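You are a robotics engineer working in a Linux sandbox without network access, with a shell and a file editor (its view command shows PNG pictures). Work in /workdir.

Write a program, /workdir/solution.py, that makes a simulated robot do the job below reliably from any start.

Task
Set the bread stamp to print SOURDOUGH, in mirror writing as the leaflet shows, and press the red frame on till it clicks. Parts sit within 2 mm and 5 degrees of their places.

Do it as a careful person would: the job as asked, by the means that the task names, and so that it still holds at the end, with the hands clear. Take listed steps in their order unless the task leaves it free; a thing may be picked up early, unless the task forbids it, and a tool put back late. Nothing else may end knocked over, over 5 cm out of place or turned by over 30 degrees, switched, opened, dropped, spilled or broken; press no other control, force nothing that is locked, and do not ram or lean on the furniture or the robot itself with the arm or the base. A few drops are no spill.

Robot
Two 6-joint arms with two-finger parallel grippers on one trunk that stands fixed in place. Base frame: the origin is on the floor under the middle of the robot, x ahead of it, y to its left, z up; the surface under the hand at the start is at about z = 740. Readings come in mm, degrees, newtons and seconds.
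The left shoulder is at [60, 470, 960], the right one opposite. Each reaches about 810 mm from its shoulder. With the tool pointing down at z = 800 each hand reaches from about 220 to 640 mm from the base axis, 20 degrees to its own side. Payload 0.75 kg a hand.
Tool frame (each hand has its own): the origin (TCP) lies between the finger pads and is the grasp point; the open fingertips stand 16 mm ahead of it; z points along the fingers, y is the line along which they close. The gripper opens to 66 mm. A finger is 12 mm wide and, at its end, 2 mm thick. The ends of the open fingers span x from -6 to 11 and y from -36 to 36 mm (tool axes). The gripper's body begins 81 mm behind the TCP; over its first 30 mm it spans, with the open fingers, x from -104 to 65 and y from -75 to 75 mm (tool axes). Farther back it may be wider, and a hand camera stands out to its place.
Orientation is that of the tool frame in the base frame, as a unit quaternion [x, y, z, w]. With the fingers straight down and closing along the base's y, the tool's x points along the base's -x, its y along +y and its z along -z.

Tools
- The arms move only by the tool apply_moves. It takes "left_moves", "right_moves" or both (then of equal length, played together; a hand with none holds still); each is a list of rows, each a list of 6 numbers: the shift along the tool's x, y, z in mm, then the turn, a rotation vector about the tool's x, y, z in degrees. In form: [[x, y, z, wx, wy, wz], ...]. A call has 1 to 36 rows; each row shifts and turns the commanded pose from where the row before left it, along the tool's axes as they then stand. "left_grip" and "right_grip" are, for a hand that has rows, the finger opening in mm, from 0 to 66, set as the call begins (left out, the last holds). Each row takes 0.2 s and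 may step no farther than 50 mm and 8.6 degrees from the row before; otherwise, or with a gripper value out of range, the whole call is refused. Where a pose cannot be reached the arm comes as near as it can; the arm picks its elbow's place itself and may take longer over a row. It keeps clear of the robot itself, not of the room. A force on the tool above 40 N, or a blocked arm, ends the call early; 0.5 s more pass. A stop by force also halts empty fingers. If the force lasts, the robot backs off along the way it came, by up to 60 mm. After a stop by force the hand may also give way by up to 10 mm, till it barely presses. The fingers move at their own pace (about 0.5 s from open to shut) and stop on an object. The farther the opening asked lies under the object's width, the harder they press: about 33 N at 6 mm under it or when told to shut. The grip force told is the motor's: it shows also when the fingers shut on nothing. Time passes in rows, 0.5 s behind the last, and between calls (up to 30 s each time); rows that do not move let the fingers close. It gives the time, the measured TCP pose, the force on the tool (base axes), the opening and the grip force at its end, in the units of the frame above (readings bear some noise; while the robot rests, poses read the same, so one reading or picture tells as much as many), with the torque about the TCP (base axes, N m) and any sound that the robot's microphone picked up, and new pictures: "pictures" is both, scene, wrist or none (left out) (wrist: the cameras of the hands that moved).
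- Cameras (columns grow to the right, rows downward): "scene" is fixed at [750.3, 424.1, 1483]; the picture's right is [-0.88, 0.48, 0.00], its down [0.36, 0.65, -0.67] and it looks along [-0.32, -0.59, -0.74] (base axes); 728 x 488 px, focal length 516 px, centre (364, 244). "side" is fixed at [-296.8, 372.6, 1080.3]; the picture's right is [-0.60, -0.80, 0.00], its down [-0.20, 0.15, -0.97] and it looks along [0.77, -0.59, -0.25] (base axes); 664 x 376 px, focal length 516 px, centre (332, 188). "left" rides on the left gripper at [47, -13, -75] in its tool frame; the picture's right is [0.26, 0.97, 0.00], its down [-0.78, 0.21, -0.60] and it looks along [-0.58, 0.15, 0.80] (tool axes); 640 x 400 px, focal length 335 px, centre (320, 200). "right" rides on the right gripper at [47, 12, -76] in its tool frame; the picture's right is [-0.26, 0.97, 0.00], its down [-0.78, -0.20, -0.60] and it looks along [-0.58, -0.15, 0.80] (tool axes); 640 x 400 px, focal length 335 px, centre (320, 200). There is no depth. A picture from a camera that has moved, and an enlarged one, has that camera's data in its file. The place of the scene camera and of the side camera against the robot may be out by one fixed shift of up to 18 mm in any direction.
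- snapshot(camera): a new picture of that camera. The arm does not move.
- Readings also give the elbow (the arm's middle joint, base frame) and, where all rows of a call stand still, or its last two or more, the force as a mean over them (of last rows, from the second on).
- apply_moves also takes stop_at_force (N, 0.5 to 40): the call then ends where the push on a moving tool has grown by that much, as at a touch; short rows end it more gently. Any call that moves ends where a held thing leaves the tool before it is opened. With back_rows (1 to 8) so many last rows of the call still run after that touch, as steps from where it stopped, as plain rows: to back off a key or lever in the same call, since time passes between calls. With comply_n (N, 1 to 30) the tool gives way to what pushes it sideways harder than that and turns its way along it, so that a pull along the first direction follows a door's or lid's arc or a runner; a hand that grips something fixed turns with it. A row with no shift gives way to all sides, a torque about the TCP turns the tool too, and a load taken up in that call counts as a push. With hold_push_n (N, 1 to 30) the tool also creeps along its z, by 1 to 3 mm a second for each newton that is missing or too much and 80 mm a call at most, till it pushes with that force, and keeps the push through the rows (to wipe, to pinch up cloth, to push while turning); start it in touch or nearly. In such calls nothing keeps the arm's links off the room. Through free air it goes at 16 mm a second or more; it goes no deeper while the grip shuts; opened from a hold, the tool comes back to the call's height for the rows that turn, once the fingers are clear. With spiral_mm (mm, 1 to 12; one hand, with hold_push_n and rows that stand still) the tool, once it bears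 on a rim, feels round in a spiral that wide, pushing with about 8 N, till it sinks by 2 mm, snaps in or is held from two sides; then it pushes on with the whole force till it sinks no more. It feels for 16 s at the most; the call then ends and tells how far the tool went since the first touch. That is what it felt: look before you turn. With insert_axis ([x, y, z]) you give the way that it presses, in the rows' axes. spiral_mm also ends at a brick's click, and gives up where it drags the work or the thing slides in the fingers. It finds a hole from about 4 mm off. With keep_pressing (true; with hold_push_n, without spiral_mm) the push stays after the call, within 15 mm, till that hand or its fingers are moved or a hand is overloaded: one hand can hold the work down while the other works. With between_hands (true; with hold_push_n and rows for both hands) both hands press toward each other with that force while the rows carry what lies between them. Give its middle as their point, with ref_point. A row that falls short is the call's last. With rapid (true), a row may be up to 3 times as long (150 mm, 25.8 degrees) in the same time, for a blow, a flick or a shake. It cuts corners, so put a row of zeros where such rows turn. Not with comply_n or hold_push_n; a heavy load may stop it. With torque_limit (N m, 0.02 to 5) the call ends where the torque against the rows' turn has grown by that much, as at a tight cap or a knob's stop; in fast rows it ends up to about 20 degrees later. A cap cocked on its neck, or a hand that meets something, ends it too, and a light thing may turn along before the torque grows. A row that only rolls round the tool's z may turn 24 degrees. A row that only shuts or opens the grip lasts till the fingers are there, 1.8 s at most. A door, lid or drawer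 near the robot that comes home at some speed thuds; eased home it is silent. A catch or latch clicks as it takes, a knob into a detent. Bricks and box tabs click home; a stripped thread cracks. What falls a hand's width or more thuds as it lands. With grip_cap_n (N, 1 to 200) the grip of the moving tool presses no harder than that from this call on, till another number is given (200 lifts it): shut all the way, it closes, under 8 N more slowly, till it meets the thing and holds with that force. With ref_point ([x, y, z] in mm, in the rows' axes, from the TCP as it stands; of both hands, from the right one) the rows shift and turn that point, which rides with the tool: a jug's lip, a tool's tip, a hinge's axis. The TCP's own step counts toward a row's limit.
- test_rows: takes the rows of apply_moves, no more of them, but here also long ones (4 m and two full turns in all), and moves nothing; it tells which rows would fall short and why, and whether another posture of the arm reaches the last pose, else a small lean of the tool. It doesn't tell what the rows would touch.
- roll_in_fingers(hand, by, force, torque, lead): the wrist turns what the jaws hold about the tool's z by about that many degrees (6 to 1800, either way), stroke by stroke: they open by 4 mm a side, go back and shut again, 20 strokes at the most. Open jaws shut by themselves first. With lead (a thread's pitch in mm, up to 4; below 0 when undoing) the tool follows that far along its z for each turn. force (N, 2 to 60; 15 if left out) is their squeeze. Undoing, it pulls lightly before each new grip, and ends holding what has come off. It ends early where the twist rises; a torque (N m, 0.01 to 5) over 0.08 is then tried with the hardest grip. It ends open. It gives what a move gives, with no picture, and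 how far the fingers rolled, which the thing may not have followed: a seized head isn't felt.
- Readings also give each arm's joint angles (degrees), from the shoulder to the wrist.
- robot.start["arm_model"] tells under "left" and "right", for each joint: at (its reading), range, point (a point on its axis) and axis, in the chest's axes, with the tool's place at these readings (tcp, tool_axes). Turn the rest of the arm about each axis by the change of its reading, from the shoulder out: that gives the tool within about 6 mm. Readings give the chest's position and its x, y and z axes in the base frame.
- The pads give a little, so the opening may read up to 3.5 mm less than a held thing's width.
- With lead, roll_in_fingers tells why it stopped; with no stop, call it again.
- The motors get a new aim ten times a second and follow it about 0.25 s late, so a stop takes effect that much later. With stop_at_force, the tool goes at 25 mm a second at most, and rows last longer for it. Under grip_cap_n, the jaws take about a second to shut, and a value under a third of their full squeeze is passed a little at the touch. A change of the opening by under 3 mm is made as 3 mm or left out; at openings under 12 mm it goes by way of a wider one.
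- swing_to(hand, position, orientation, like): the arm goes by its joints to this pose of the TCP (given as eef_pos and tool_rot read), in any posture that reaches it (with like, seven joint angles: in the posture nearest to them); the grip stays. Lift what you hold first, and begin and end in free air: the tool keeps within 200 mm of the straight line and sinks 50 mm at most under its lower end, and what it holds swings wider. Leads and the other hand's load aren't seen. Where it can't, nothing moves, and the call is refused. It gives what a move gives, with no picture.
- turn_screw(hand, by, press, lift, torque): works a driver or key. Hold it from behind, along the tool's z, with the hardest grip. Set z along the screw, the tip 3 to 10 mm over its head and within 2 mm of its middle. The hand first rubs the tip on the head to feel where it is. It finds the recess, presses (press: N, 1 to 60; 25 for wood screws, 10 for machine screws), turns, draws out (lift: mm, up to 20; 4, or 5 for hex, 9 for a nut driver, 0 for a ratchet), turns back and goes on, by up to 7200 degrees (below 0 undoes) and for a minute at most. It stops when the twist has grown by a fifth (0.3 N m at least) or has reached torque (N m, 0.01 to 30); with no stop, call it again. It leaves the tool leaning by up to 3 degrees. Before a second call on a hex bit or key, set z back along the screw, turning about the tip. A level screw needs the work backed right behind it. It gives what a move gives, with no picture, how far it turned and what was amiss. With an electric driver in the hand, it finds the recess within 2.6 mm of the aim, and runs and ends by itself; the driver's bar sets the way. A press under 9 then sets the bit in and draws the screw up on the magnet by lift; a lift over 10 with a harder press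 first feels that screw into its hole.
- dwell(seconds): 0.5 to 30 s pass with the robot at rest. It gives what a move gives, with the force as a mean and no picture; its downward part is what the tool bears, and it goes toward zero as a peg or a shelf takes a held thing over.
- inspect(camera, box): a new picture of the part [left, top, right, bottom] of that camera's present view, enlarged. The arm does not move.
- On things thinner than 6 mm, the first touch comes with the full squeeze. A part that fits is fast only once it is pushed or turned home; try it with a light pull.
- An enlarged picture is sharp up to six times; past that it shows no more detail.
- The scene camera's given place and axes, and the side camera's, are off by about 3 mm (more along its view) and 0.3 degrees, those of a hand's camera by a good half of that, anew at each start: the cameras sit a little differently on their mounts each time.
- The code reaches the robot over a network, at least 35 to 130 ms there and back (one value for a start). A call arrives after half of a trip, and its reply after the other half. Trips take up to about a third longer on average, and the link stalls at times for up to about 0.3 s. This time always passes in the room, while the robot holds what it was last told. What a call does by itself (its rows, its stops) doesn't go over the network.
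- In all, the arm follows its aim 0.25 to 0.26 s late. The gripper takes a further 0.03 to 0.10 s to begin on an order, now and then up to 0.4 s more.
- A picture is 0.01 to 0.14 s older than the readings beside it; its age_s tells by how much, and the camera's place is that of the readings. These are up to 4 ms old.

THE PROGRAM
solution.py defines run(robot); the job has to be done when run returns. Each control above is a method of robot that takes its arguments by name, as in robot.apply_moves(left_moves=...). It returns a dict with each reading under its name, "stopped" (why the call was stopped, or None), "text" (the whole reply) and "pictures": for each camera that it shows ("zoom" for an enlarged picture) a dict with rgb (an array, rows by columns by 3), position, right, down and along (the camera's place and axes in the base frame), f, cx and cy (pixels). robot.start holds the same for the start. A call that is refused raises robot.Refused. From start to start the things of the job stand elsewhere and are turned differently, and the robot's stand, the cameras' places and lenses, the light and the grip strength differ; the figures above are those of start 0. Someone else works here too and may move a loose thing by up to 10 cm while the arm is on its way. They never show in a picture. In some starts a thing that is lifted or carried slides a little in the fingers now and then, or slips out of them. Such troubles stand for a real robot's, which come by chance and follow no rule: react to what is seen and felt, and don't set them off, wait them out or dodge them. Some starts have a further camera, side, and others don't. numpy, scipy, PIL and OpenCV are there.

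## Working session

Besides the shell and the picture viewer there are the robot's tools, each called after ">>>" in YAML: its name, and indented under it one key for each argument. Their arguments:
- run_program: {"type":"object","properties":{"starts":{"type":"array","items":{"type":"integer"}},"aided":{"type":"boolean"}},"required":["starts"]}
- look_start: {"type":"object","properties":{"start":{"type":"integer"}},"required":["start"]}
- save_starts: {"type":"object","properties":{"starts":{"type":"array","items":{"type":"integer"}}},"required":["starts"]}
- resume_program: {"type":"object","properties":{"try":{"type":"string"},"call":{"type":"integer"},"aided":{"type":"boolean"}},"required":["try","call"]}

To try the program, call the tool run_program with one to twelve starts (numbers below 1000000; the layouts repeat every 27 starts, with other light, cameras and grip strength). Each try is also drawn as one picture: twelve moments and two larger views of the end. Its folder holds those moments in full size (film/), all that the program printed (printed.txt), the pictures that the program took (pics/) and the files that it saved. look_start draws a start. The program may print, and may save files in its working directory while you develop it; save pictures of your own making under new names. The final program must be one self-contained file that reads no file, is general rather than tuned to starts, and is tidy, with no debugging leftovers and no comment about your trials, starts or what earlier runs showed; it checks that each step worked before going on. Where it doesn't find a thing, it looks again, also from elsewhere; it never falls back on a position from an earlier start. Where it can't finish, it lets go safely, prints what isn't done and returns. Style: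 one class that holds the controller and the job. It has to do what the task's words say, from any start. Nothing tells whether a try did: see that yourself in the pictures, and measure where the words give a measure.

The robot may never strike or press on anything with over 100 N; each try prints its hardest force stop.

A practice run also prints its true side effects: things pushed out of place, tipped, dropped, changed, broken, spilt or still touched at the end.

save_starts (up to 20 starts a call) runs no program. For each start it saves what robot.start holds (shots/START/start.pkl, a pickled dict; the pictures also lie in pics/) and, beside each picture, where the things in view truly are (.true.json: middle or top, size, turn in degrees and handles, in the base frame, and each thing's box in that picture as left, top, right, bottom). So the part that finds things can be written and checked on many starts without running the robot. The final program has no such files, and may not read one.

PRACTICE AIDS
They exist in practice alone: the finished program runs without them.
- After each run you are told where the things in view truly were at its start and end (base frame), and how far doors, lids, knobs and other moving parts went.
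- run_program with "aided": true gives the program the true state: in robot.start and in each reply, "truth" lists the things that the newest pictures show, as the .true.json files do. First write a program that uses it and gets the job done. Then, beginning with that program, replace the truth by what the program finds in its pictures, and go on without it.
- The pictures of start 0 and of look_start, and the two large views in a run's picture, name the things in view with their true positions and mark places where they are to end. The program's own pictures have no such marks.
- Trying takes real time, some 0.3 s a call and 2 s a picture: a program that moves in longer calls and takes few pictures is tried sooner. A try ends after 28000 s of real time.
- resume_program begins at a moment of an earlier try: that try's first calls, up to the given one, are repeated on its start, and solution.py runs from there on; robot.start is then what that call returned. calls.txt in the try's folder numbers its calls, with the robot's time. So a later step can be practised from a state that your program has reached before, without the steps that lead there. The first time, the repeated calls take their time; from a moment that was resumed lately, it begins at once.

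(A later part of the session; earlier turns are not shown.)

```bash
cd /workdir; cut -c1-150 $(ls -d runs/* | tail -1)/dbg.txt | grep -v "frame in hand"
```

```text
TAKE right frame [ 564. -400.] -150 spin 180 tilt -0 x 0 q [  8.  58.  65.   0.  58. -22.] cpu 3.3
   t=713.1 #496 r n=16 err [0.2  1.8  0.04] q [ 0.28  0.13 -0.24 -0.11  0.24  0.44] F [2.1, 0.6, 3.9]
       pitch [90, 127] 0.93
   t=717.0 #498 r n=8 err [ 0.37 -1.61  0.78] q [-0.19 -0.23  0.28 -0.01 -0.33  0.02] F [0.5, -0.9, 2.7]
   t=719.3 #500 r n=6 err [0.18 0.52 0.46] q [ 0.02 -0.11  0.12  0.12 -0.17 -0.15] F [-4.8, -0.1, 3.6]
   t=722.2 #502 r n=3 err [ 0.5 -0.   0.1] q [ 0.04  0.07 -0.16 -0.13  0.07 -0.01] F [1.2, -0.6, -4.8]
   width 42.8
      v181 load moved [ 0.64 -0.11  0.13 -0.77  0.23  0.04]
grip [ -0.93   0.23  19.63 179.67   0.13   0.32]
   t=726.5 #505 r n=12 err [ 1.91 -1.14  0.93] q [-0.14 -0.02 -0.16 -0.22  0.    0.02] F [3.4, 1.6, -0.9]
SW 0 [-0.33 -0.04 -0.32  0.07  0.01  0.11] 42.8 32.7
   t=731.0 #508 r n=13 err [-0.8 -0.9 -0.9] q [-0.04 -0.01  0.22 -0.15 -0.11 -0.11] F [-2.1, -0.7, 2.8]
SW 1 [ 0.28 -0.05 -0.01 -0.08 -0.12  0.04] 42.8 33.3
   t=735.3 #511 r n=12 err [-0.39 -2.24 -0.37] q [-0.11 -0.23  0.5  -0.14 -0.09 -0.13] F [-0.4, -0.7, -1.2]
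SW 2 [-0.28  0.36 -0.16  0.21  0.08  0.06] 42.8 33.3
   t=739.8 #514 r n=13 err [ 0.  -0.1 -1.4] q [-0.01  0.14  0.03 -0.   -0.17 -0.15] F [0.9, 0.8, 1.6]
SW 3 [ 0.18 -0.22  0.3  -0.06 -0.01  0.09] 42.8 32.6
   t=744.1 #517 r n=12 err [-0.19 -1.24 -0.07] q [-0.09 -0.15  0.29 -0.01 -0.06  0.18] F [-5.4, -3.9, -1.9]
SW 4 [-0.    0.13 -0.12  0.14  0.01  0.15] 42.8 33.2
   t=748.6 #520 r n=13 err [-0.3 -0.4 -0.6] q [ 0.01  0.06  0.01 -0.15  0.03 -0.28] F [-0.5, 0.0, 3.1]
SW 5 [ 0.06  0.14 -0.09 -0.16 -0.07  0.09] 42.8 33.2
   t=752.9 #523 r n=12 err [-0.79 -1.34 -0.37] q [-0.01 -0.17  0.39 -0.13 -0.04  0.29] F [-7.8, -5.9, -1.8]
SW 6 [-0.34  0.06 -0.11  0.18  0.05  0.08] 42.8 32.7
   t=757.4 #526 r n=13 err [-0.1  0.7 -0.8] q [ 0.08  0.08  0.02 -0.   -0.1  -0.17] F [0.1, -0.6, 2.5]
SW 7 [ 0.2   0.    0.02 -0.05 -0.    0.11] 42.8 32.9
```

```bash
cd /workdir && ls -la . src dev runs 2>/dev/null | head -120 && wc -l src/*.py
```

```text
.:
total 116
drwxr-xr-x  8 agent agent  4096 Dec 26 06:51 .
drwxr-xr-x 22 root  root   4096 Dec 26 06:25 ..
drwxr-xr-x  2 agent agent  4096 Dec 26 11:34 dev
drwxr-xr-x  2 agent agent  4096 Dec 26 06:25 pics
drwxr-xr-x 48 agent agent  4096 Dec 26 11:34 runs
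drwxr-xr-x 29 agent agent  4096 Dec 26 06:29 shots
-rw-r--r--  1 agent agent 82584 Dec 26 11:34 solution.py
drwxr-xr-x  2 agent agent  4096 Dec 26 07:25 src
drwxr-xr-x  3 agent agent  4096 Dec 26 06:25 start0

dev:
total 224
drwxr-xr-x 2 agent agent 4096 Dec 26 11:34 .
drwxr-xr-x 8 agent agent 4096 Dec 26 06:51 ..
-rw-r--r-- 1 agent agent  173 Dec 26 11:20 _res.py
-rw-r--r-- 1 agent agent 1769 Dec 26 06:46 ba1.py
-rw-r--r-- 1 agent agent 2578 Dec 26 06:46 ba2.py
-rw-r--r-- 1 agent agent 2196 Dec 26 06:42 base.py
-rw-r--r-- 1 agent agent 1719 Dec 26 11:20 brief.py
-rw-r--r-- 1 agent agent 1991 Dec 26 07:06 cal.py
-rw-r--r-- 1 agent agent 3648 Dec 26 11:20 dbg.py
-rw-r--r-- 1 agent agent  524 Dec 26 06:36 e1.py
-rw-r--r-- 1 agent agent  760 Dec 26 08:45 e10.py
-rw-r--r-- 1 agent agent 1869 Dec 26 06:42 e2.py
-rw-r--r-- 1 agent agent  940 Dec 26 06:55 e3.py
-rw-r--r-- 1 agent agent 2754 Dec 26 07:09 e4.py
-rw-r--r-- 1 agent agent  503 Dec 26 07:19 e5.py
-rw-r--r-- 1 agent agent  473 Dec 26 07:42 e6.py
-rw-r--r-- 1 agent agent  741 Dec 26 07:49 e7.py
-rw-r--r-- 1 agent agent 1223 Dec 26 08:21 e8.py
-rw-r--r-- 1 agent agent 1546 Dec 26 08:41 e9.py
-rw-r--r-- 1 agent agent  526 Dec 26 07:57 ed.py
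-rw-r--r-- 1 agent agent  170 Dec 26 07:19 fake.py
-rw-r--r-- 1 agent agent 1883 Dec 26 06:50 fing.py
-rw-r--r-- 1 agent agent  128 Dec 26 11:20 full.py
-rw-r--r-- 1 agent agent  575 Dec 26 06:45 gridv.py
-rw-r--r-- 1 agent agent  958 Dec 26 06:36 kin.py
-rw-r--r-- 1 agent agent  954 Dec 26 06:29 lay.py
-rw-r--r-- 1 agent agent 1786 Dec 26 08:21 lib.py
-rw-r--r-- 1 agent agent   91 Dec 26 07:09 mk.sh
-rw-r--r-- 1 agent agent  710 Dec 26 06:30 mont.py
-rw-r--r-- 1 agent agent 1344 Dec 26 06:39 plot.py
-rw-r--r-- 1 agent agent  254 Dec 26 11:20 res.sh
-rw-r--r-- 1 agent agent  313 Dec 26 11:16 show.py
-rw-r--r-- 1 agent agent  779 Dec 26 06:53 t1.py
-rw-r--r-- 1 agent agent 1738 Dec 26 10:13 t10.py
-rw-r--r-- 1 agent agent 1142 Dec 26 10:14 t11.py
-rw-r--r-- 1 agent agent 1072 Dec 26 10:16 t12.py
-rw-r--r-- 1 agent agent  386 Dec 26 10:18 t13.py
-rw-r--r-- 1 agent agent  789 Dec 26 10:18 t14.py
-rw-r--r-- 1 agent agent  690 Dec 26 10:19 t15.py
-rw-r--r-- 1 agent agent  336 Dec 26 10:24 t16.py
-rw-r--r-- 1 agent agent 1187 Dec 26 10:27 t17.py
-rw-r--r-- 1 agent agent  434 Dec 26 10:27 t18.py
-rw-r--r-- 1 agent agent 1353 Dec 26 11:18 t19.py
-rw-r--r-- 1 agent agent  770 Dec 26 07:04 t2.py
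-rw-r--r-- 1 agent agent  939 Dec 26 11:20 t20.py
-rw-r--r-- 1 agent agent  467 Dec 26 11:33 t21.py
-rw-r--r-- 1 agent agent  706 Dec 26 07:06 t3.py
-rw-r--r-- 1 agent agent  873 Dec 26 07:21 t4.py
-rw-r--r-- 1 agent agent 1699 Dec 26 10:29 t5.py
-rw-r--r-- 1 agent agent 1216 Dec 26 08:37 t6.py
-rw-r--r-- 1 agent agent 1270 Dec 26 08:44 t7.py
-rw-r--r-- 1 agent agent 1627 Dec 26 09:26 t8.py
-rw-r--r-- 1 agent agent  877 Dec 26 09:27 t9.py
-rw-r--r-- 1 agent agent  549 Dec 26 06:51 vis0.py
-rw-r--r-- 1 agent agent  527 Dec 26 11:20 vn.py
-rw-r--r-- 1 agent agent  552 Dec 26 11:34 x1.py

runs:
total 208
drwxr-xr-x 48 agent agent  4096 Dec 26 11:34 .
drwxr-xr-x  8 agent agent  4096 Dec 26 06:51 ..
drwxr-xr-x  3 agent agent  4096 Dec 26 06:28 002_start1
drwxr-xr-x  4 agent agent  4096 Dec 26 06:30 004_start0
drwxr-xr-x  4 agent agent  4096 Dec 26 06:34 005_start0
drwxr-xr-x  4 agent agent  4096 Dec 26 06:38 006_start0
drwxr-xr-x  4 agent agent  4096 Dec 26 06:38 006_start3
drwxr-xr-x  4 agent agent  4096 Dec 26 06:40 007_start3
drwxr-xr-x  4 agent agent  4096 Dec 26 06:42 008_start3
drwxr-xr-x  4 agent agent  4096 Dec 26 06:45 009_start3
drwxr-xr-x  4 agent agent  4096 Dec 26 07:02 010_start0
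drwxr-xr-x  4 agent agent  4096 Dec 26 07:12 011_start0
drwxr-xr-x  4 agent agent  4096 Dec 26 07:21 012_start0
drwxr-xr-x  4 agent agent  4096 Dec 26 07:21 012_start22
drwxr-xr-x  4 agent agent  4096 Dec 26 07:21 012_start8
drwxr-xr-x  4 agent agent  4096 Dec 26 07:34 013_start0
drwxr-xr-x  4 agent agent  4096 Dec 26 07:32 013_start8
drwxr-xr-x  4 agent agent  4096 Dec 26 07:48 014_start0
drwxr-xr-x  4 agent agent  4096 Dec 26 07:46 014_start8
drwxr-xr-x  4 agent agent  4096 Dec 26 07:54 015_start0
drwxr-xr-x  4 agent agent  4096 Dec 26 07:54 015_start8
drwxr-xr-x  4 agent agent  4096 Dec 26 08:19 016_start0
drwxr-xr-x  4 agent agent  4096 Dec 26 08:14 016_start8
drwxr-xr-x  4 agent agent  4096 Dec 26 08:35 017_start8
drwxr-xr-x  4 agent agent  4096 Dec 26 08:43 018_start8
drwxr-xr-x  4 agent agent  4096 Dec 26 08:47 019_start8
drwxr-xr-x  4 agent agent  4096 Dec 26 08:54 020_start8
drwxr-xr-x  4 agent agent  4096 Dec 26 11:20 021_start1
drwxr-xr-x  4 agent agent  4096 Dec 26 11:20 021_start2
drwxr-xr-x  4 agent agent  4096 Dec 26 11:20 021_start4
drwxr-xr-x  4 agent agent  4096 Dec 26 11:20 021_start5
drwxr-xr-x  4 agent agent 12288 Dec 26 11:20 022_start10
drwxr-xr-x  4 agent agent  4096 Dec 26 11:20 022_start11
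drwxr-xr-x  4 agent agent  4096 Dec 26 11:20 022_start32
drwxr-xr-x  4 agent agent  4096 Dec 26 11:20 022_start6
drwxr-xr-x  4 agent agent  4096 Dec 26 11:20 022_start7
drwxr-xr-x  4 agent agent  4096 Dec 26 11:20 022_start9
drwxr-xr-x  4 agent agent  4096 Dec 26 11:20 023_start6
drwxr-xr-x  4 agent agent  4096 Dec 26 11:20 024_start39
drwxr-xr-x  4 agent agent  4096 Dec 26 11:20 024_start40
drwxr-xr-x  4 agent agent  4096 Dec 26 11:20 024_start41
drwxr-xr-x  4 agent agent  4096 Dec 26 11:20 024_start42
drwxr-xr-x  4 agent agent  4096 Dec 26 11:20 024_start43
drwxr-xr-x  4 agent agent 12288 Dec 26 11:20 024_start44
drwxr-xr-x  4 agent agent  4096 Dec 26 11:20 024_start45
drwxr-xr-x  4 agent agent  4096 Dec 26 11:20 024_start46
drwxr-xr-x  4 agent agent  4096 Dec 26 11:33 025_start42
   82 src/a_geom.py
   50 src/b_parts.py
  223 src/c_edges.py
  144 src/d_fit.py
   90 src/e_arm.py
  160 src/f_find.py
  109 src/g_plan.py
  706 src/h_class.py
 1564 total
```

```bash
cd /workdir && cat src/h_class.py
```

```text
# ---------------------------------------------------------------- the controller and the job

class StampSetter:
    """A step that does not work raises RuntimeError; the job then goes on from what can be seen."""

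    def __init__(self, robot):
        self.robot = robot
        self.clicked = False
        self.note(robot.start)
        chest = shift(*self.state["chest position"])
        self.shoulder = {hand: carry(chest, robot.start["arm_model"][hand]["point"][1]) for hand in HANDS}
        self.aim = {hand: self.reading[hand] for hand in HANDS}
        self.busy = set(HANDS)          # hands that are over the work
        # What the pictures have shown of each hand's true lean and height against its readings.
        self.tip = {hand: np.eye(4) for hand in HANDS}
        self.rise = {hand: 0.0 for hand in HANDS}
        self.camera = {hand: moved_view(inv(self.reading[hand]), robot.start["pictures"][hand]) for hand in HANDS}
        self.letters = []               # the loose ones
        self.block = self.frame = None
        self.seated = ""                # the letters in the block
        self.framed = False             # whether the frame lies round them
        self.load = None                # the part in a hand
        self.missing = None             # a part that was not where it should be
        self.failures = []              # hands and grasps that have not worked for the part in question
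        self.keep_out = np.full(MAP_SHAPE, TABLE_Z)

    # ------------------------------------------------------------ where the hands are

    def note(self, reply):
        self.state = reply
        self.clicked |= re.search("heard:.*(snap|click)", reply.get("text", "")) is not None
        self.reading = {hand: shift(*reply[hand + "_eef_pos"]) for hand in HANDS}
        for hand, pose in self.reading.items():
            pose[:3, :3] = Rotation.from_quat(reply[hand + "_tool_rot"]).as_matrix()

    def correction(self, hand, at):
        return shift(*at[:3, 3] + UP * self.rise[hand]) @ self.tip[hand] @ shift(*-at[:3, 3])

    def pose(self, hand):
        return self.correction(hand, self.reading[hand]) @ self.reading[hand]

    def width(self, hand):
        return self.state[hand + "_width"]

    def holds(self, hand):
        return self.load is not None and self.load["hand"] == hand

    def joints_for(self, hand, pose):
        """The joint angles at which the tool truly has this pose."""
        read = inv(self.tip[hand]) @ pose
        read[:3, 3] = pose[:3, 3] - UP * self.rise[hand]
        return joint_angles(read, self.shoulder[hand])

    def levelling(self, hand, seen, height, trust=1.0):
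        """The turn about the TCP and the rise that bring a part level, at this height above the table."""
        tcp = self.pose(hand)[:3, 3]
        axis = np.cross(seen[:3, 2], UP)
        upright = shift(*tcp) @ turn(*axis / max(norm(axis), 1e-9) * lean(seen) * trust) @ shift(*-tcp)
        return shift(z=(TABLE_Z + height - (upright @ seen)[2, 3]) * trust) @ upright

    def is_level(self, hand, seen, height, slack=28.0):
        """Whether a part lies level at this height, as far as a hand's own error lets it tell."""
        tool = self.pose(hand)
        return lean(seen) < 12 and abs((self.levelling(hand, seen, height) @ tool - tool)[2, 3]) < slack

    def level(self, hand, seen, height, trust=1.0):
        """Learn a hand's error from a part that truly lies level at this height above the table.
        Gives the change that this makes to all that the hand sees from here."""
        tool, change = self.pose(hand), self.levelling(hand, seen, height, trust)
        self.tip[hand] = turn(*twist(change)[3:]) @ self.tip[hand]
        self.rise[hand] += (change @ tool - tool)[2, 3]
        return change

    # ------------------------------------------------------------ moving

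    def play(self, hand, aims, grip=None, **options):
        """Send the motors' aim through these poses."""
        poses = [self.aim[hand]]
        for aim in aims:
            poses += between(poses[-1], aim)
        poses += poses[-1:] * SETTLING_ROWS
        rows = [twist(inv(before) @ after).tolist() for before, after in zip(poses, poses[1:])]
        if grip is not None:
            options[hand + "_grip"] = float(grip)
        for first in range(0, len(rows), 36):
            self.note(self.robot.apply_moves(**{hand + "_moves": rows[first:first + 36]}, **options))
            self.aim[hand] = poses[min(first + 36, len(rows))]
            if self.state["stopped"]:
                self.aim[hand] = self.reading[hand]
                raise RuntimeError(f"the {hand} arm was stopped: {self.state['stopped']}")

    def anchor(self, hand):
        """Give the motors an aim that is known exactly; rows only ever change it, and their errors add up."""
        angles = joint_angles(self.reading[hand], self.shoulder[hand])
        aim = tool_pose(angles - lag(angles, 0), self.shoulder[hand])
        try:
            self.note(self.robot.swing_to(
                hand=hand, position=aim[:3, 3].tolist(), orientation=Rotation.from_matrix(aim[:3, :3]).as_quat().tolist(),
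                like=list(self.state[hand + "_joint angles"])))
        except self.robot.Refused:
            return
        self.aim[hand] = aim

    def follow(self, hand, path, grip=None, **options):
        """Lead the joints along a path of angles, aiming ahead by what friction and weight hold back."""
        before, aims = joint_angles(self.reading[hand], self.shoulder[hand]), []
        for angles in path:
            aims.append(tool_pose(angles - lag(angles, np.clip((angles - before) / 0.1, -1, 1)), self.shoulder[hand]))
            before = angles
        self.play(hand, aims, grip, **options)

    def move(self, hand, *goals, step=40.0, **options):
        """Take the tool through the goals in straight lines."""
        poses = [self.pose(hand)]
        for goal in goals:
            poses += between(poses[-1], goal, step, 7.0)
        self.follow(hand, [self.joints_for(hand, pose) for pose in poses[1:]], **options)

    def nudge(self, hand, *goals, step=4.0, **options):
        """A short and exact move, mostly up or down."""
        poses, path = [self.pose(hand)], [joint_angles(self.reading[hand], self.shoulder[hand])]
        for goal in goals:
            poses += between(poses[-1], goal, step, 7.0)
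        for pose in poses[1:]:
            path.append(nudged(path[-1], tool_pose(self.joints_for(hand, pose), self.shoulder[hand]), self.shoulder[hand]))
        self.follow(hand, path[1:], **options)

    def wiggle(self, hand, radius):
        """Rub the load round in a shrinking circle with the wrist, keeping the push on it."""
        centre, aims = joint_angles(self.aim[hand], self.shoulder[hand]), []
        pitch = np.radians(centre[4])
        for k, size in enumerate(np.linspace(np.degrees(radius / HAND), 0, 15)):
            roll, nod = size * np.sin(k) / np.sin(pitch), size * np.cos(k)
            aims.append(tool_pose(centre + (0, 0, 0, roll, nod, -roll * np.cos(pitch)), self.shoulder[hand]))
        self.play(hand, aims)

    def headroom(self, hand, tool):
        """How far the hand and its load pass over the work and the things round it."""
        points = [GRIPPER_BODY, np.array([[0, 0, 17]])]
        if self.holds(hand):
            points.append(carry(self.load["grip"], BOXES[kind_of(self.load)][0]))
        points = carry(tool, np.vstack(points))
        return (points[:, 2] - np.maximum(map_values(self.keep_out, points), TABLE_Z + STAMP_HEIGHT)).min()

    def travel(self, hand, goal, grip=None):
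        """Rise clear of the work, swing over by the joints and come down at the goal."""
        for other in self.busy - {hand}:
            self.park(other)
        self.busy.add(hand)
        self.anchor(hand)
        start = self.pose(hand)
        ends = [shift(z=max(0.0, TRAVEL_Z - pose[2, 3])) @ pose for pose in (start, goal)]
        first, last = (self.joints_for(hand, pose) for pose in ends)
        path = [self.joints_for(hand, pose) for pose in between(start, ends[0], 35.0)]
        parts = np.linspace(0, 1, 121)
        poses = [tool_pose(first + (last - first) * part, self.shoulder[hand]) for part in parts]
        heights = np.linspace(poses[0][2, 3], poses[-1][2, 3], len(parts))
        poses = [shift(z=height - pose[2, 3]) @ pose for pose, height in zip(poses, heights)]
        lifts = ndimage.maximum_filter1d([np.clip(20 - self.headroom(hand, pose), 0, 80) for pose in poses], 15)
        poses = [shift(z=lift) @ pose for pose, lift in zip(poses, lifts)]
        latest = poses[0]
        for pose, following in zip(poses[1:], poses[2:]):
            gap = twist(inv(latest) @ following)
            if norm(gap[:3]) > 40 or norm(gap[3:]) > 7.5:
                path.append(joint_angles(pose, self.shoulder[hand]))
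                latest = pose
        path.append(last)
        path += [self.joints_for(hand, pose) for pose in between(ends[1], goal, 25.0)]
        self.follow(hand, path, grip)

    def park(self, hand):
        """Take a hand away to its own side."""
        others, self.busy = self.busy - {hand}, set()
        self.travel(hand, shift(*self.shoulder[hand] + (260, -0.1 * self.shoulder[hand][1], 60)) @ DOWN)
        self.busy = others

    def set_grip(self, hand, opening, **options):
        self.play(hand, [self.aim[hand]], opening, **options)

    # ------------------------------------------------------------ looking

    def view(self, hand, points=None):
        """A picture from a hand's camera, enlarged round the given points."""
        if points is None:
            picture = self.robot.snapshot(camera=hand)["pictures"][hand]
        else:
            camera = moved_view(self.pose(hand), self.camera[hand])
            area = zoom_box(camera, project(camera, points)[0])
            picture = self.robot.inspect(camera=hand, box=area)["pictures"]["zoom"]
        view = moved_view(self.correction(hand, self.reading[hand]), picture)
        view["fingers"] = solids(self.pose(hand), finger_shapes(self.width(hand)), 1.5)
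        view["clear"] = clear_mask(view, [carry(self.pose(hand), corners) for corners in self.in_view(hand)])
        return view

    def in_view(self, hand, opening=None):
        """The fingers and what they hold, as solids in the tool frame."""
        held = SHAPES[kind_of(self.load)] if self.holds(hand) else []
        return finger_shapes(opening or self.width(hand)) + [carry(self.load["grip"], corners) for corners in held]

    def vantages(self, hand, above, points, opening=None):
        """Three poses round a given one from which a hand sees much of some points, the best first."""
        camera = {**self.camera[hand], "clear": clear_mask(self.camera[hand], self.in_view(hand, opening), 12)}
        offsets = np.array(list(itertools.product(range(-100, 101, 20), range(-100, 101, 20), (0, 30, 60))))
        poses = np.array([shift(*offset) @ above for offset in offsets])
        costs = strain(poses, self.shoulder[hand]) / 4 + norm(offsets) / 400
        costs -= [shows(moved_view(pose, camera), points, 55, 15).mean() for pose in poses]
        chosen = []
        for pose in poses[np.argsort(costs)[:np.isfinite(costs).sum()]]:
            if len(chosen) < 3 and all(norm((pose - other)[:3, 3]) > 55 for other in chosen):
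                chosen += [pose] * bool(self.headroom(hand, pose) > 15)
        return chosen or [above]

    def outlooks(self, hand):
        """High poses from which a hand looks down on the table: (hand, pose, opening, map of what it sees)."""
        opening = None if self.holds(hand) else 66
        camera = {**self.camera[hand], "clear": clear_mask(self.camera[hand], self.in_view(hand, opening), 20)}
        points = table_grid(GLYPH_TOP, 4 * CELL)
        for x, y, angle in itertools.product(range(300, 561, 65), range(-480, 321, 80), range(0, 360, 30)):
            pose = shift(x, y, TABLE_Z + 240) @ turn(z=angle) @ DOWN @ turn(y=22)
            if strain(pose, self.shoulder[hand]) < 0.2:
                yield hand, pose, opening, shows(moved_view(pose, camera), points, 45, 25)

    def look_around(self, near=None, most=14):
        """Look over the table, first near a place and where it has not been seen. Yields the hand,
        its picture and the share of the table that has been seen."""
        outlooks = [outlook for hand in HANDS for outlook in self.outlooks(hand)]
        points = table_grid(0.0, 4 * CELL)
        interest = np.where((points[..., 0] < 670) & (np.abs(points[..., 1] + 160) < 390), 1.0, 0.2)
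        if near is not None:
            interest *= 0.002 + np.exp(-(norm(points[..., :2] - near[:2]) / 130) ** 4)
        whole = interest.sum()

        def worth(outlook):
            hand, pose, _, sees = outlook
            swing = np.abs(self.joints_for(hand, pose) - self.joints_for(hand, self.pose(hand))).max()
            return interest[sees].sum() / (1 + swing / 500 + 0.3 * (hand not in self.busy))

        for _ in range(most):
            hand, pose, opening, sees = outlooks.pop(np.argmax([worth(outlook) for outlook in outlooks]))
            self.travel(hand, pose, opening)
            interest[sees] *= 0.05 if near is None else 0.2
            yield hand, self.scan(hand), 1 - interest.sum() / whole

    def scan(self, hand):
        """Take in the letters that a hand sees from where it is. Gives its picture."""
        view = self.view(hand)
        bare = ndimage.uniform_filter((bare_table(view) >= 0).astype(float), 17)
        guesses = [glyph_matches(view, shift(*spot), 8)[0] for spot in dark_spots(view) if map_values(bare, spot) > 0.4]
        change, fresh = np.eye(4), []
        for likeness, _, guess in sorted(guesses, key=lambda match: -match[0]):
            guess = change @ guess
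            if likeness < 0.68:
                break
            found = read_letter(self.view(hand, carry(guess, GLYPH_BOX * 2)), guess, 4)
            if found and self.is_level(hand, found[1], 0.0, 14.0):
                step = self.level(hand, found[1], 0.0, 1 / (len(fresh) + 1))
                change = step @ change
                fresh = [{"name": name, "pose": step @ pose}
                         for name, pose in [(each["name"], each["pose"]) for each in fresh] + [found]]
        for letter in fresh:
            self.letters = [other for other in self.letters if not same_letter(letter, other)]
        self.letters += [{"name": letter["name"], "pose": flat(letter["pose"])} for letter in fresh]
        return moved_view(change, view)

    def block_model(self, eye):
        return stamp_edges(eye, self.seated)

    def blockers(self):
        return solids(self.load_pose(), SHAPES[kind_of(self.load)], 1.5) if self.load else []

    def block_guesses(self, view):
        """Rough poses of the block, which keeps the way round that it had."""
        guesses = slab_guesses(view, "frame" if self.framed else "block", BLOCK[2], bool(self.seated))
        return [facing(guess, self.block["pose"]) if self.block else guess for guess in guesses]
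< truncated lines 276-412 >
...part on the table and bring its pose up to date."""
        guess, name = part["pose"], part["name"]
        if name == "frame":
            view, pivot = self.view(hand), carry(inv(guess), self.pose(hand)[:3, 3]) * (1, 0, 0)
            pose, score, _ = fit_part([view], frame_edges, guess, pivot, (3, 1), (4, 1.5, 0.8))
            pose = locate_slab(view, frame_edges, guess, pivot) if rough or score < 0.5 else pose
        else:
            span = 24 if rough else 6
            view = self.view(hand, carry(guess, box((-14 - span, 14 + span), (-14 - span, 14 + span), (0, GLYPH_TOP))))
            pose = (read_letter(view, guess, span, name) or (None, None))[1]
        if pose is None or not self.is_level(hand, pose, 0.0):
            self.lose(part)
            raise RuntimeError(f"the {name} is not where it was")
        pose = flat(self.level(hand, pose, 0.0) @ pose)
        part["pose"] = pose = facing(pose, guess) if name in SYMMETRIC else pose
        if abs(wrap(heading(pose) - heading(guess))) > 15:
            raise RuntimeError(f"the {name} has been turned")

    def take(self, hand, part, grasp):
        above = part["pose"] @ shift(z=HOVER * (1 + grasp[2, 2])) @ grasp @ shift(z=-HOVER)
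        if part is self.frame:
            above = self.vantages(hand, above, carry(part["pose"], FRAME_TOP[:, :3]), opening_for(part, grasp))[0]
        self.travel(hand, above, opening_for(part, grasp))
        self.sight(hand, part, True)
        self.move(hand, shift(z=HOVER - 10) @ part["pose"] @ grasp, shift(z=22) @ part["pose"] @ grasp, step=15)
        self.sight(hand, part, False)
        goal = part["pose"] @ grasp
        if norm((self.pose(hand) - goal)[:2, 3]) > 5:
            self.move(hand, shift(z=17) @ goal, step=6)
        self.nudge(hand, shift(z=14) @ goal, goal, step=5)
        if (np.abs((inv(goal) @ self.pose(hand))[:3, 3]) > (2.0, 2.0, 1.8)).any():
            self.nudge(hand, goal)
        self.set_grip(hand, 0)
        if not -6 < self.width(hand) - span_of(part, grasp) < 2:
            self.let_go(hand, opening_for(part, grasp))
            raise RuntimeError(f"the fingers did not close well on the {part['name']}")
        self.forget(part)
        self.load = {"name": part["name"], "hand": hand, "grip": inv(self.pose(hand)) @ part["pose"]}
        self.load["grip"][1, 3] = inv(grasp)[1, 3]
        self.move(hand, shift(z=30) @ self.pose(hand), step=10)
        self.check_load()

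    def load_pose(self):
        return self.pose(self.load["hand"]) @ self.load["grip"]

    def check_load(self):
        if self.width(self.load["hand"]) < 6:
            self.missing, self.load = {"name": self.load["name"], "pose": self.load_pose()}, None
            raise RuntimeError(f"the {self.missing['name']} is not in the fingers")

    def sight_load(self, view):
        """Bring up to date how the carried part sits in the fingers. Tells whether it could be made out."""
        guess, name = self.load_pose(), self.load["name"]
        stamp = solids(self.block["pose"], stamp_shapes(len(self.seated)), 1.0)
        if name == "frame":
            pivot = inv(self.load["grip"])[:3, 3] * (1, 0, 0)
            pose, score, _ = fit_part([view], frame_edges, guess, pivot, (4, 3), (5, 2, 0.8), stamp)
            self.debug("frame in hand", round(score, 2))
        else:
            pose, score = fit_letter(view, name, guess, (3, 2.5), (2.5, 1.0, 0.5), stamp)
            if score < 0.65 and (found := read_letter(view, guess, 9, name)):
                pose, score = facing(found[1], guess) if name in SYMMETRIC else found[1], 1.0
        if score > 0.45:
            self.load["grip"] = inv(self.pose(self.load["hand"])) @ pose
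        return score > 0.45

    def let_go(self, hand, opening=None):
        """Take the push off, open, and draw the fingers up and away."""
        self.move(hand, self.pose(hand))
        self.load = None
        self.set_grip(hand, opening or self.width(hand) + 13)
        self.move(hand, shift(z=HOVER) @ self.pose(hand), step=12)

    def put_down(self, hand, place):
        part = {"name": self.load["name"], "pose": place}
        self.travel(hand, shift(z=35) @ place @ inv(self.load["grip"]))
        self.check_load()
        self.sight_load(self.view(hand, None if part["name"] == "frame" else carry(self.load_pose(), GLYPH_BOX * 2)))
        goal = place @ inv(self.load["grip"])
        self.move(hand, shift(z=10) @ goal, step=12)
        self.nudge(hand, shift(z=-5) @ goal)
        self.let_go(hand)
        if part["name"] == "frame":
            self.frame = part
        else:
            self.letters.append(part)

    def put_aside(self):
        """Put the carried part on a free place nearby."""
        hand, grasp = self.load["hand"], inv(self.load["grip"])
        places, costs = self.free_places(self.load)
        costs += self.reach_costs(hand, places, grasp[None])[:, 0] + norm((places - self.pose(hand))[:, :2, 3]) / 300
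        for place in places[np.argsort(costs)[:np.isfinite(costs).sum()]]:
            if self.crowding(place @ grasp, self.width(hand) + 13, self.parts()) < 1:
                return self.put_down(hand, place)
        raise RuntimeError(f"no free place for the {self.load['name']}")

    # ------------------------------------------------------------ putting the stamp together

    def sight_block(self, hand, view, along, guess=None):
        """Bring the block's pose up to date from a close picture of it round a place along its length.
        Gives the edge samples that were looked for, with how well each was found."""
        pose = self.block["pose"] if guess is None else guess
        blockers = self.blockers() + (solids(pose, SHAPES["frame"], 1.5) if self.framed else [])
        pose, score, samples = fit_part([view], self.block_model, pose, (along, 0, 0), (5, 1.5), (6, 2, 0.6), blockers)
        self.debug("block", round(score, 2), len(samples))
        if score < 0.45 or len(samples) < 30 or not self.is_level(hand, pose, BLOCK[2]):
            self.missing = self.block
            raise RuntimeError("the block cannot be made out")
        self.block["pose"] = flat(self.level(hand, pose, BLOCK[2]) @ pose, BLOCK[2])
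        return samples

    def approach_block(self, hand, vantages, along, opening=None):
        """Go to the block and find it anew, from one of these poses."""
        for vantage in vantages:
            self.travel(hand, vantage, opening)
            view = self.view(hand)
            if self.load:
                self.check_load()
                self.sight_load(view)
            for guess in [self.block["pose"]] + self.block_guesses(view):
                pose = locate_slab(view, self.block_model, guess, (along, 0, 0), self.blockers())
                if pose is not None and self.is_level(hand, pose, BLOCK[2]):
                    self.sight_block(hand, view, along, pose)
                    return
        self.missing = self.block
        raise RuntimeError("the block is not where it was")

    def insert(self, hand, goal):
        """Lower the carried part to its seat on the block, looking and correcting on the way."""
        seat = inv(self.block["pose"]) @ goal
        is_frame = self.load["name"] == "frame"
        entry = BODY[2] - POCKET_DEPTH if is_frame else POCKET_DEPTH
        half_x, half_y = WINDOW if is_frame else FOOT[:2]
        corners = box((-half_x, half_x), (-half_y, half_y), (0,))

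        def tool_at(height):
            return self.block["pose"] @ shift(z=height) @ seat @ inv(self.load["grip"])

        def look():
            """How high the part's corners are over the seat, and how far the worst lies beside it."""
            self.check_load()
            around = np.vstack([carry(self.load_pose(), GLYPH_BOX * 1.4),
                                carry(self.block["pose"] @ seat, box((-35, 35), (-30, 30), (8, 8)))])
            view = self.view(hand, None if is_frame else around)
            if not self.sight_load(view):
                raise RuntimeError(f"the {self.load['name']} cannot be made out in the fingers")
            self.sight_block(hand, view, seat[0, 3])
            off = carry(inv(self.block["pose"] @ seat) @ self.load_pose(), corners) - corners
            self.debug("off", twist(inv(self.block["pose"] @ seat) @ self.load_pose()))
            return off[:, 2].mean(), np.abs(off[:, :2]).max()

        stretch = range(-90, 91, 15) if is_frame else seat[0, 3] + np.arange(-10, 51, 10)
        landmarks = carry(self.block["pose"], box(stretch, range(-30, 31, 15), (0, 15)))
        self.approach_block(hand, self.vantages(hand, tool_at(entry + 55), landmarks), seat[0, 3])
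        if not np.isfinite(strain(tool_at(0), self.shoulder[hand])):
            raise RuntimeError(f"the place of the {self.load['name']} is out of reach")
        while norm((tool_at(0) - self.pose(hand))[:2, 3]) > 55:
            self.move(hand, between(self.pose(hand), tool_at(entry + 40), 55)[0])
            look()
        self.move(hand, tool_at(entry + 35), tool_at(entry + 26), step=15)
        look()
        self.move(hand, tool_at(entry + 10), step=6)
        pushes = rubs = 0
        for _ in range(16):
            height, miss = look()
            if height < 2.0 + 1.5 * is_frame:
                return
            if height > entry + 16 or pushes > 3:
                break
            if height < entry - 1.9:
                if pushes:
                    self.debug("wiggle")
                    self.wiggle(hand, 4.0)
                self.nudge(hand, tool_at(-2), step=2.5)
                pushes += 1
            elif miss < 1.2 and height > entry + 0.5:
                self.nudge(hand, tool_at(entry - 4), step=2.5)
                rubs = 0
            elif miss < 1.7 and height < entry + 0.5 and rubs < 2:
                if rubs:
                    self.nudge(hand, tool_at(entry - 6), step=2.5)
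                self.debug("wiggle")
                self.wiggle(hand, 7.0)
                rubs += 1
            elif miss < 4.5:
                self.nudge(hand, tool_at(entry + 3))
            else:
                self.move(hand, tool_at(entry + 8), step=6)
        raise RuntimeError(f"the {self.load['name']} would not go into its place")

    def set_letter(self, hand, goal):
        index = len(self.seated)
        self.insert(hand, goal)
        self.let_go(hand)
        self.seated += WORD[index]
        around = carry(self.block["pose"], box(pocket_x(index) + np.array([-45, 45]), (-32, 32), (0, 18)))
        samples = self.sight_block(hand, self.view(hand, around), pocket_x(index))
        self.debug("seated", letter_scores(samples))
        if letter_scores(samples)[index] < 0.4:
            self.seated, self.missing = WORD[:index], {"name": WORD[index], "pose": goal}
            raise RuntimeError(f"the {WORD[index]} does not sit in its pocket")

    def next_letter(self):
        name = WORD[len(self.seated)]
        if not self.loose(name):
            self.seek(name)
        goal = self.block["pose"] @ pocket_pose(len(self.seated))
        self.bring(self.loose(name), [goal, goal @ turn(z=180)][:1 + (name in SYMMETRIC)], self.set_letter)

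    def lay_frame(self, hand, goal):
        self.clicked = False
        self.insert(hand, goal)
        self.let_go(hand)
        self.framed = True

    def fetch_frame(self):
        if self.frame is None:
            self.seek("frame")
        self.bring([self.frame], [self.block["pose"], self.block["pose"] @ turn(z=180)], self.lay_frame)

    def press_frame(self):
        """Push the frame home with a fingertip on each of its rails."""
        touches, costs = PRESSES
        costs = [costs + self.reach_costs(hand, [self.block["pose"]], touches)[0] + 0.2 * (hand not in self.busy)
                 for hand in HANDS]
        side, choice = np.unravel_index(np.argmin(costs), np.shape(costs))
        hand, touch = HANDS[side], touches[choice]
        vantages = [shift(z=HOVER + extra) @ self.block["pose"] @ touch for extra in (0, 50)]
        self.approach_block(hand, vantages, 0, WINDOW[1] + FRAME[1] - 2)
        self.move(hand, shift(z=HOVER - 10) @ self.block["pose"] @ touch, shift(z=20) @ self.block["pose"] @ touch, step=12)
        for _ in range(3):
            self.sight_block(hand, self.view(hand), 0)
            goal = self.block["pose"] @ touch
            if abs((inv(goal) @ self.pose(hand))[1, 3]) < 2.5:
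                break
            self.nudge(hand, shift(z=16) @ goal)
        self.nudge(hand, shift(z=10) @ goal, shift(z=-4) @ goal)
        self.debug("touch", (inv(goal) @ self.pose(hand))[:3, 3])
        for force in (25, 30, 30):
            if not self.clicked:
                self.note(self.robot.apply_moves(**{hand + "_moves": [[0.0] * 6] * 6}, hold_push_n=force,
                                                 insert_axis=(-self.pose(hand)[2, :3]).tolist()))
                self.debug("pressed", force, (inv(goal) @ self.pose(hand))[:3, 3], self.state[hand + "_mean force"])
        self.withdraw(hand)
        if not self.clicked:
            raise RuntimeError("the frame has not clicked")

    # ------------------------------------------------------------ the job

    def withdraw(self, hand):
        self.anchor(hand)
        self.move(hand, shift(z=np.clip(TRAVEL_Z - self.pose(hand)[2, 3], 0, HOVER)) @ self.pose(hand), step=12)

    def step(self):
        """Do the next thing that is to be done."""
        if self.block is None:
            self.survey()
        elif self.missing:
            part, self.missing = self.missing, None
            self.seek(part["name"], part["pose"][:3, 3])
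        elif self.load:
            self.check_load()
            self.put_aside()
        elif self.seated != WORD:
            self.next_letter()
        elif not self.framed:
            self.fetch_frame()
        else:
            self.press_frame()

    def work(self):
        setbacks = 0
        for _ in range(MOST_STEPS):
            if self.framed and self.clicked or setbacks > MOST_SETBACKS:
                break
            try:
                self.step()
            except (RuntimeError, self.robot.Refused) as trouble:
                print("Setback:", trouble)
                setbacks += 1
        self.finish()

    def finish(self):
        for action in [self.put_aside] * bool(self.load) + [lambda: self.park(HANDS[0]), lambda: self.park(HANDS[1])]:
            try:
                action()
            except (RuntimeError, self.robot.Refused) as trouble:
                print("Setback:", trouble)
        if self.seated != WORD:
            print(f"Not done: the letters {WORD[len(self.seated):]} are not set, and the frame is not on.")
        elif not (self.framed and self.clicked):
            print("Not done: the letters are set, but the frame has not clicked home.")
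        else:
            print(f"Done: the stamp prints {WORD}, and the frame has clicked home.")
```

```bash
cd /workdir && sed -n 270,415p src/h_class.py
```

```text
        return solids(self.load_pose(), SHAPES[kind_of(self.load)], 1.5) if self.load else []

    def block_guesses(self, view):
        """Rough poses of the block, which keeps the way round that it had."""
        guesses = slab_guesses(view, "frame" if self.framed else "block", BLOCK[2], bool(self.seated))
        return [facing(guess, self.block["pose"]) if self.block else guess for guess in guesses]

    def find_slab(self, hand, view, name):
        """The block or the frame in a picture from high up, or None."""
        edges, height = (self.block_model, BLOCK[2]) if name == "block" else (frame_edges, 0.0)
        for guess in self.block_guesses(view) if name == "block" else slab_guesses(view, name, height):
            pose = locate_slab(view, edges, guess, (0, 0, 0), self.blockers())
            if pose is not None and self.is_level(hand, pose, height):
                return {"name": name, "pose": flat(self.levelling(hand, pose, height) @ pose, height)}
        return None

    def loose(self, name):
        return [letter for letter in self.letters if letter["name"] == name]

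    def seek(self, name, near=None):
        """Search till the block, the frame or one more of a letter has turned up."""
        known = len(self.loose(name))
        for hand, view, _ in self.look_around(near):
            found = None if name in GLYPHS else self.find_slab(hand, view, name)
            self.block = found if found and name == "block" else self.block
            self.frame = found if found and name == "frame" else self.frame
            if found or len(self.loose(name)) > known:
                return
        raise RuntimeError(f"the {name} cannot be found")

    def survey(self):
        views = []
        for hand, view, covered in self.look_around():
            views.append(view)
            self.block = self.block or self.find_slab(hand, view, "block")
            self.frame = self.frame or self.find_slab(hand, view, "frame")
            if covered > 0.85 and self.block and self.frame and all(
                    len(self.loose(name)) >= WORD.count(name) for name in WORD):
                break
        self.debug("survey", views)
        self.keep_out = keep_out_heights(views, self.parts())
        if self.block is None:
            raise RuntimeError("the block cannot be found")

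    # ------------------------------------------------------------ planning

    def parts(self, *but):
        """All known parts that are not in a hand, without the given ones."""
        seated = [{"name": name, "pose": self.block["pose"] @ pocket_pose(index)} for index, name in enumerate(self.seated)]
        return [part for part in self.letters + seated + [self.block, self.frame]
                if part and not any(part is other for other in but)]

    def crowding(self, tool, opening, parts, fingertips=True):
        """How tight a place is for the hand; endless where it would touch something."""
        fingers = np.vstack(finger_corners(FINGER_SHELL[fingertips | (FINGER_SHELL[:, 2] < -15)], opening))
        fingers, body = carry(tool, fingers), carry(tool, GRIPPER_BODY)
        floors = [map_values(self.keep_out, points) for points in (fingers, body)]
        floors[1] = np.where(body[:, 0] < PLATFORM_X, PLATFORM_Z, floors[1])
        room = min(distance_to(fingers, parts).min(), np.where(floors[0] > TABLE_Z, fingers[:, 2] - floors[0], 99).min(),
                   0.4 * distance_to(body, parts).min(), 0.4 * (body[:, 2] - floors[1]).min())
        return 2 * max(0.0, 1 - room / 10) ** 2 if room > 1.5 else np.inf

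    def reach_costs(self, hand, poses, grasps):
        """The strain of taking parts at these poses with these grasps, from above."""
        tools = np.asarray(poses)[:, None] @ grasps
        return np.maximum(strain(tools, self.shoulder[hand]), strain(shift(z=HOVER) @ tools, self.shoulder[hand]))

    def misgivings(self, hand, grasp):
        """What speaks against a grasp, since ones like it have failed."""
        return sum(0.25 * np.exp(-(norm(twist(inv(grasp) @ other)) / 15) ** 2)
                   for failed, other in self.failures if failed == hand)

    def plan(self, part, grasps, places, place_costs, fitting):
        """The best hand, grasp and place to take a part to, as (cost, hand, grasp, place)."""
        grasps, grasp_costs = grasps
        others = self.parts(part)
        takings = [(cost + self.misgivings(hand, grasp), hand, grasp) for hand in HANDS
                   for cost, grasp in zip(self.reach_costs(hand, [part["pose"]], grasps)[0] + grasp_costs, grasps)]
        best = np.inf, None, None, None
        for cost, hand, grasp in sorted(takings, key=lambda taking: taking[0]):
            if cost + min(place_costs, default=np.inf) >= best[0]:
                break
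            opening = opening_for(part, grasp)
            costs = cost + self.reach_costs(hand, places, grasp[None])[:, 0] + place_costs
            if costs.min() < best[0]:
                costs += self.crowding(part["pose"] @ grasp, opening, others)
            for k in np.argsort(costs)[:12]:
                if costs[k] < best[0]:
                    costs[k] += self.crowding(places[k] @ grasp, opening, others, not fitting)
                if costs[k] < best[0]:
                    best = costs[k], hand, grasp, places[k]
        return best

    def free_places(self, part):
        """Poses on bare table with room all round a part."""
        spots = table_grid(0.0, 6 * CELL).reshape(-1, 3)
        spots = spots[(spots[:, 0] > 285) & (spots[:, 0] < 600) & (np.abs(spots[:, 1] + 130) < 400)]
        places = np.array([shift(*spot) @ turn(z=angle) for spot in spots for angle in range(0, 360, 30)])
        outline = shell(BOXES[kind_of(part)][0] * (1, 1, 0), 24 if kind_of(part) == "letter" else 40)
        points = outline @ np.swapaxes(places[:, :3, :3], 1, 2) + places[:, None, :3, 3]
        taken = CELL * ndimage.distance_transform_edt(self.keep_out == TABLE_Z)
        room = np.minimum(distance_to(points, self.parts(part)), map_values(taken, points)).min(1)
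        room = np.minimum(room, points[..., 0].min(1) - 245)
        return places[room > 28], 0.5 * np.clip(1 - room[room > 28] / 60, 0, 1)

    def plan_relay(self, part, goals):
        """A move to a free place from which a part can be fitted with ease."""
        (grasps, grasp_costs), any_grasps = GRASPS[kind_of(part)]
        places, costs = self.free_places(part)
        onward = np.min([self.reach_costs(hand, places, grasps) + self.reach_costs(hand, goals, grasps).min(0) + grasp_costs
                         for hand in HANDS], axis=(0, 2))
        costs = costs + onward + norm(places[:, :2, 3] - goals[0][:2, 3]) / 1500
        good = costs < costs.min(initial=np.inf) + 1.0
        return self.plan(part, any_grasps, places[good], costs[good], False)

    def bring(self, parts, goals, fit):
        """Fit one of these parts at one of the goals, or first move it to where that can be done."""
        plans = [(self.plan(part, GRASPS[kind_of(part)][0], goals, np.zeros(len(goals)), True), part, fit) for part in parts]
        if min(plan[0][0] for plan in plans) > RELAY_COST:
            for part in parts:
                cost, *move = self.plan_relay(part, goals)
                plans.append(((cost + RELAY_COST, *move), part, self.put_down))
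        (cost, hand, grasp, place), part, finish = min(plans, key=lambda plan: plan[0][0])
        if hand is None:
            self.lose(part)
            raise RuntimeError(f"no way found to take the {kind_of(part)}")
        self.failures.append((hand, grasp))
        self.take(hand, part, grasp)
        finish(hand, place)
        self.failures = [] if finish == fit else self.failures[:-1]

    # ------------------------------------------------------------ taking and leaving

    def forget(self, part):
        self.letters = [other for other in self.letters if other is not part]
        self.frame = None if part is self.frame else self.frame

    def lose(self, part):
        self.forget(part)
        self.missing = part

    def sight(self, hand, part, rough):
        """Look closely at a part on the table and bring its pose up to date."""
        guess, name = part["pose"], part["name"]
        if name == "frame":
            view, pivot = self.view(hand), carry(inv(guess), self.pose(hand)[:3, 3]) * (1, 0, 0)
```

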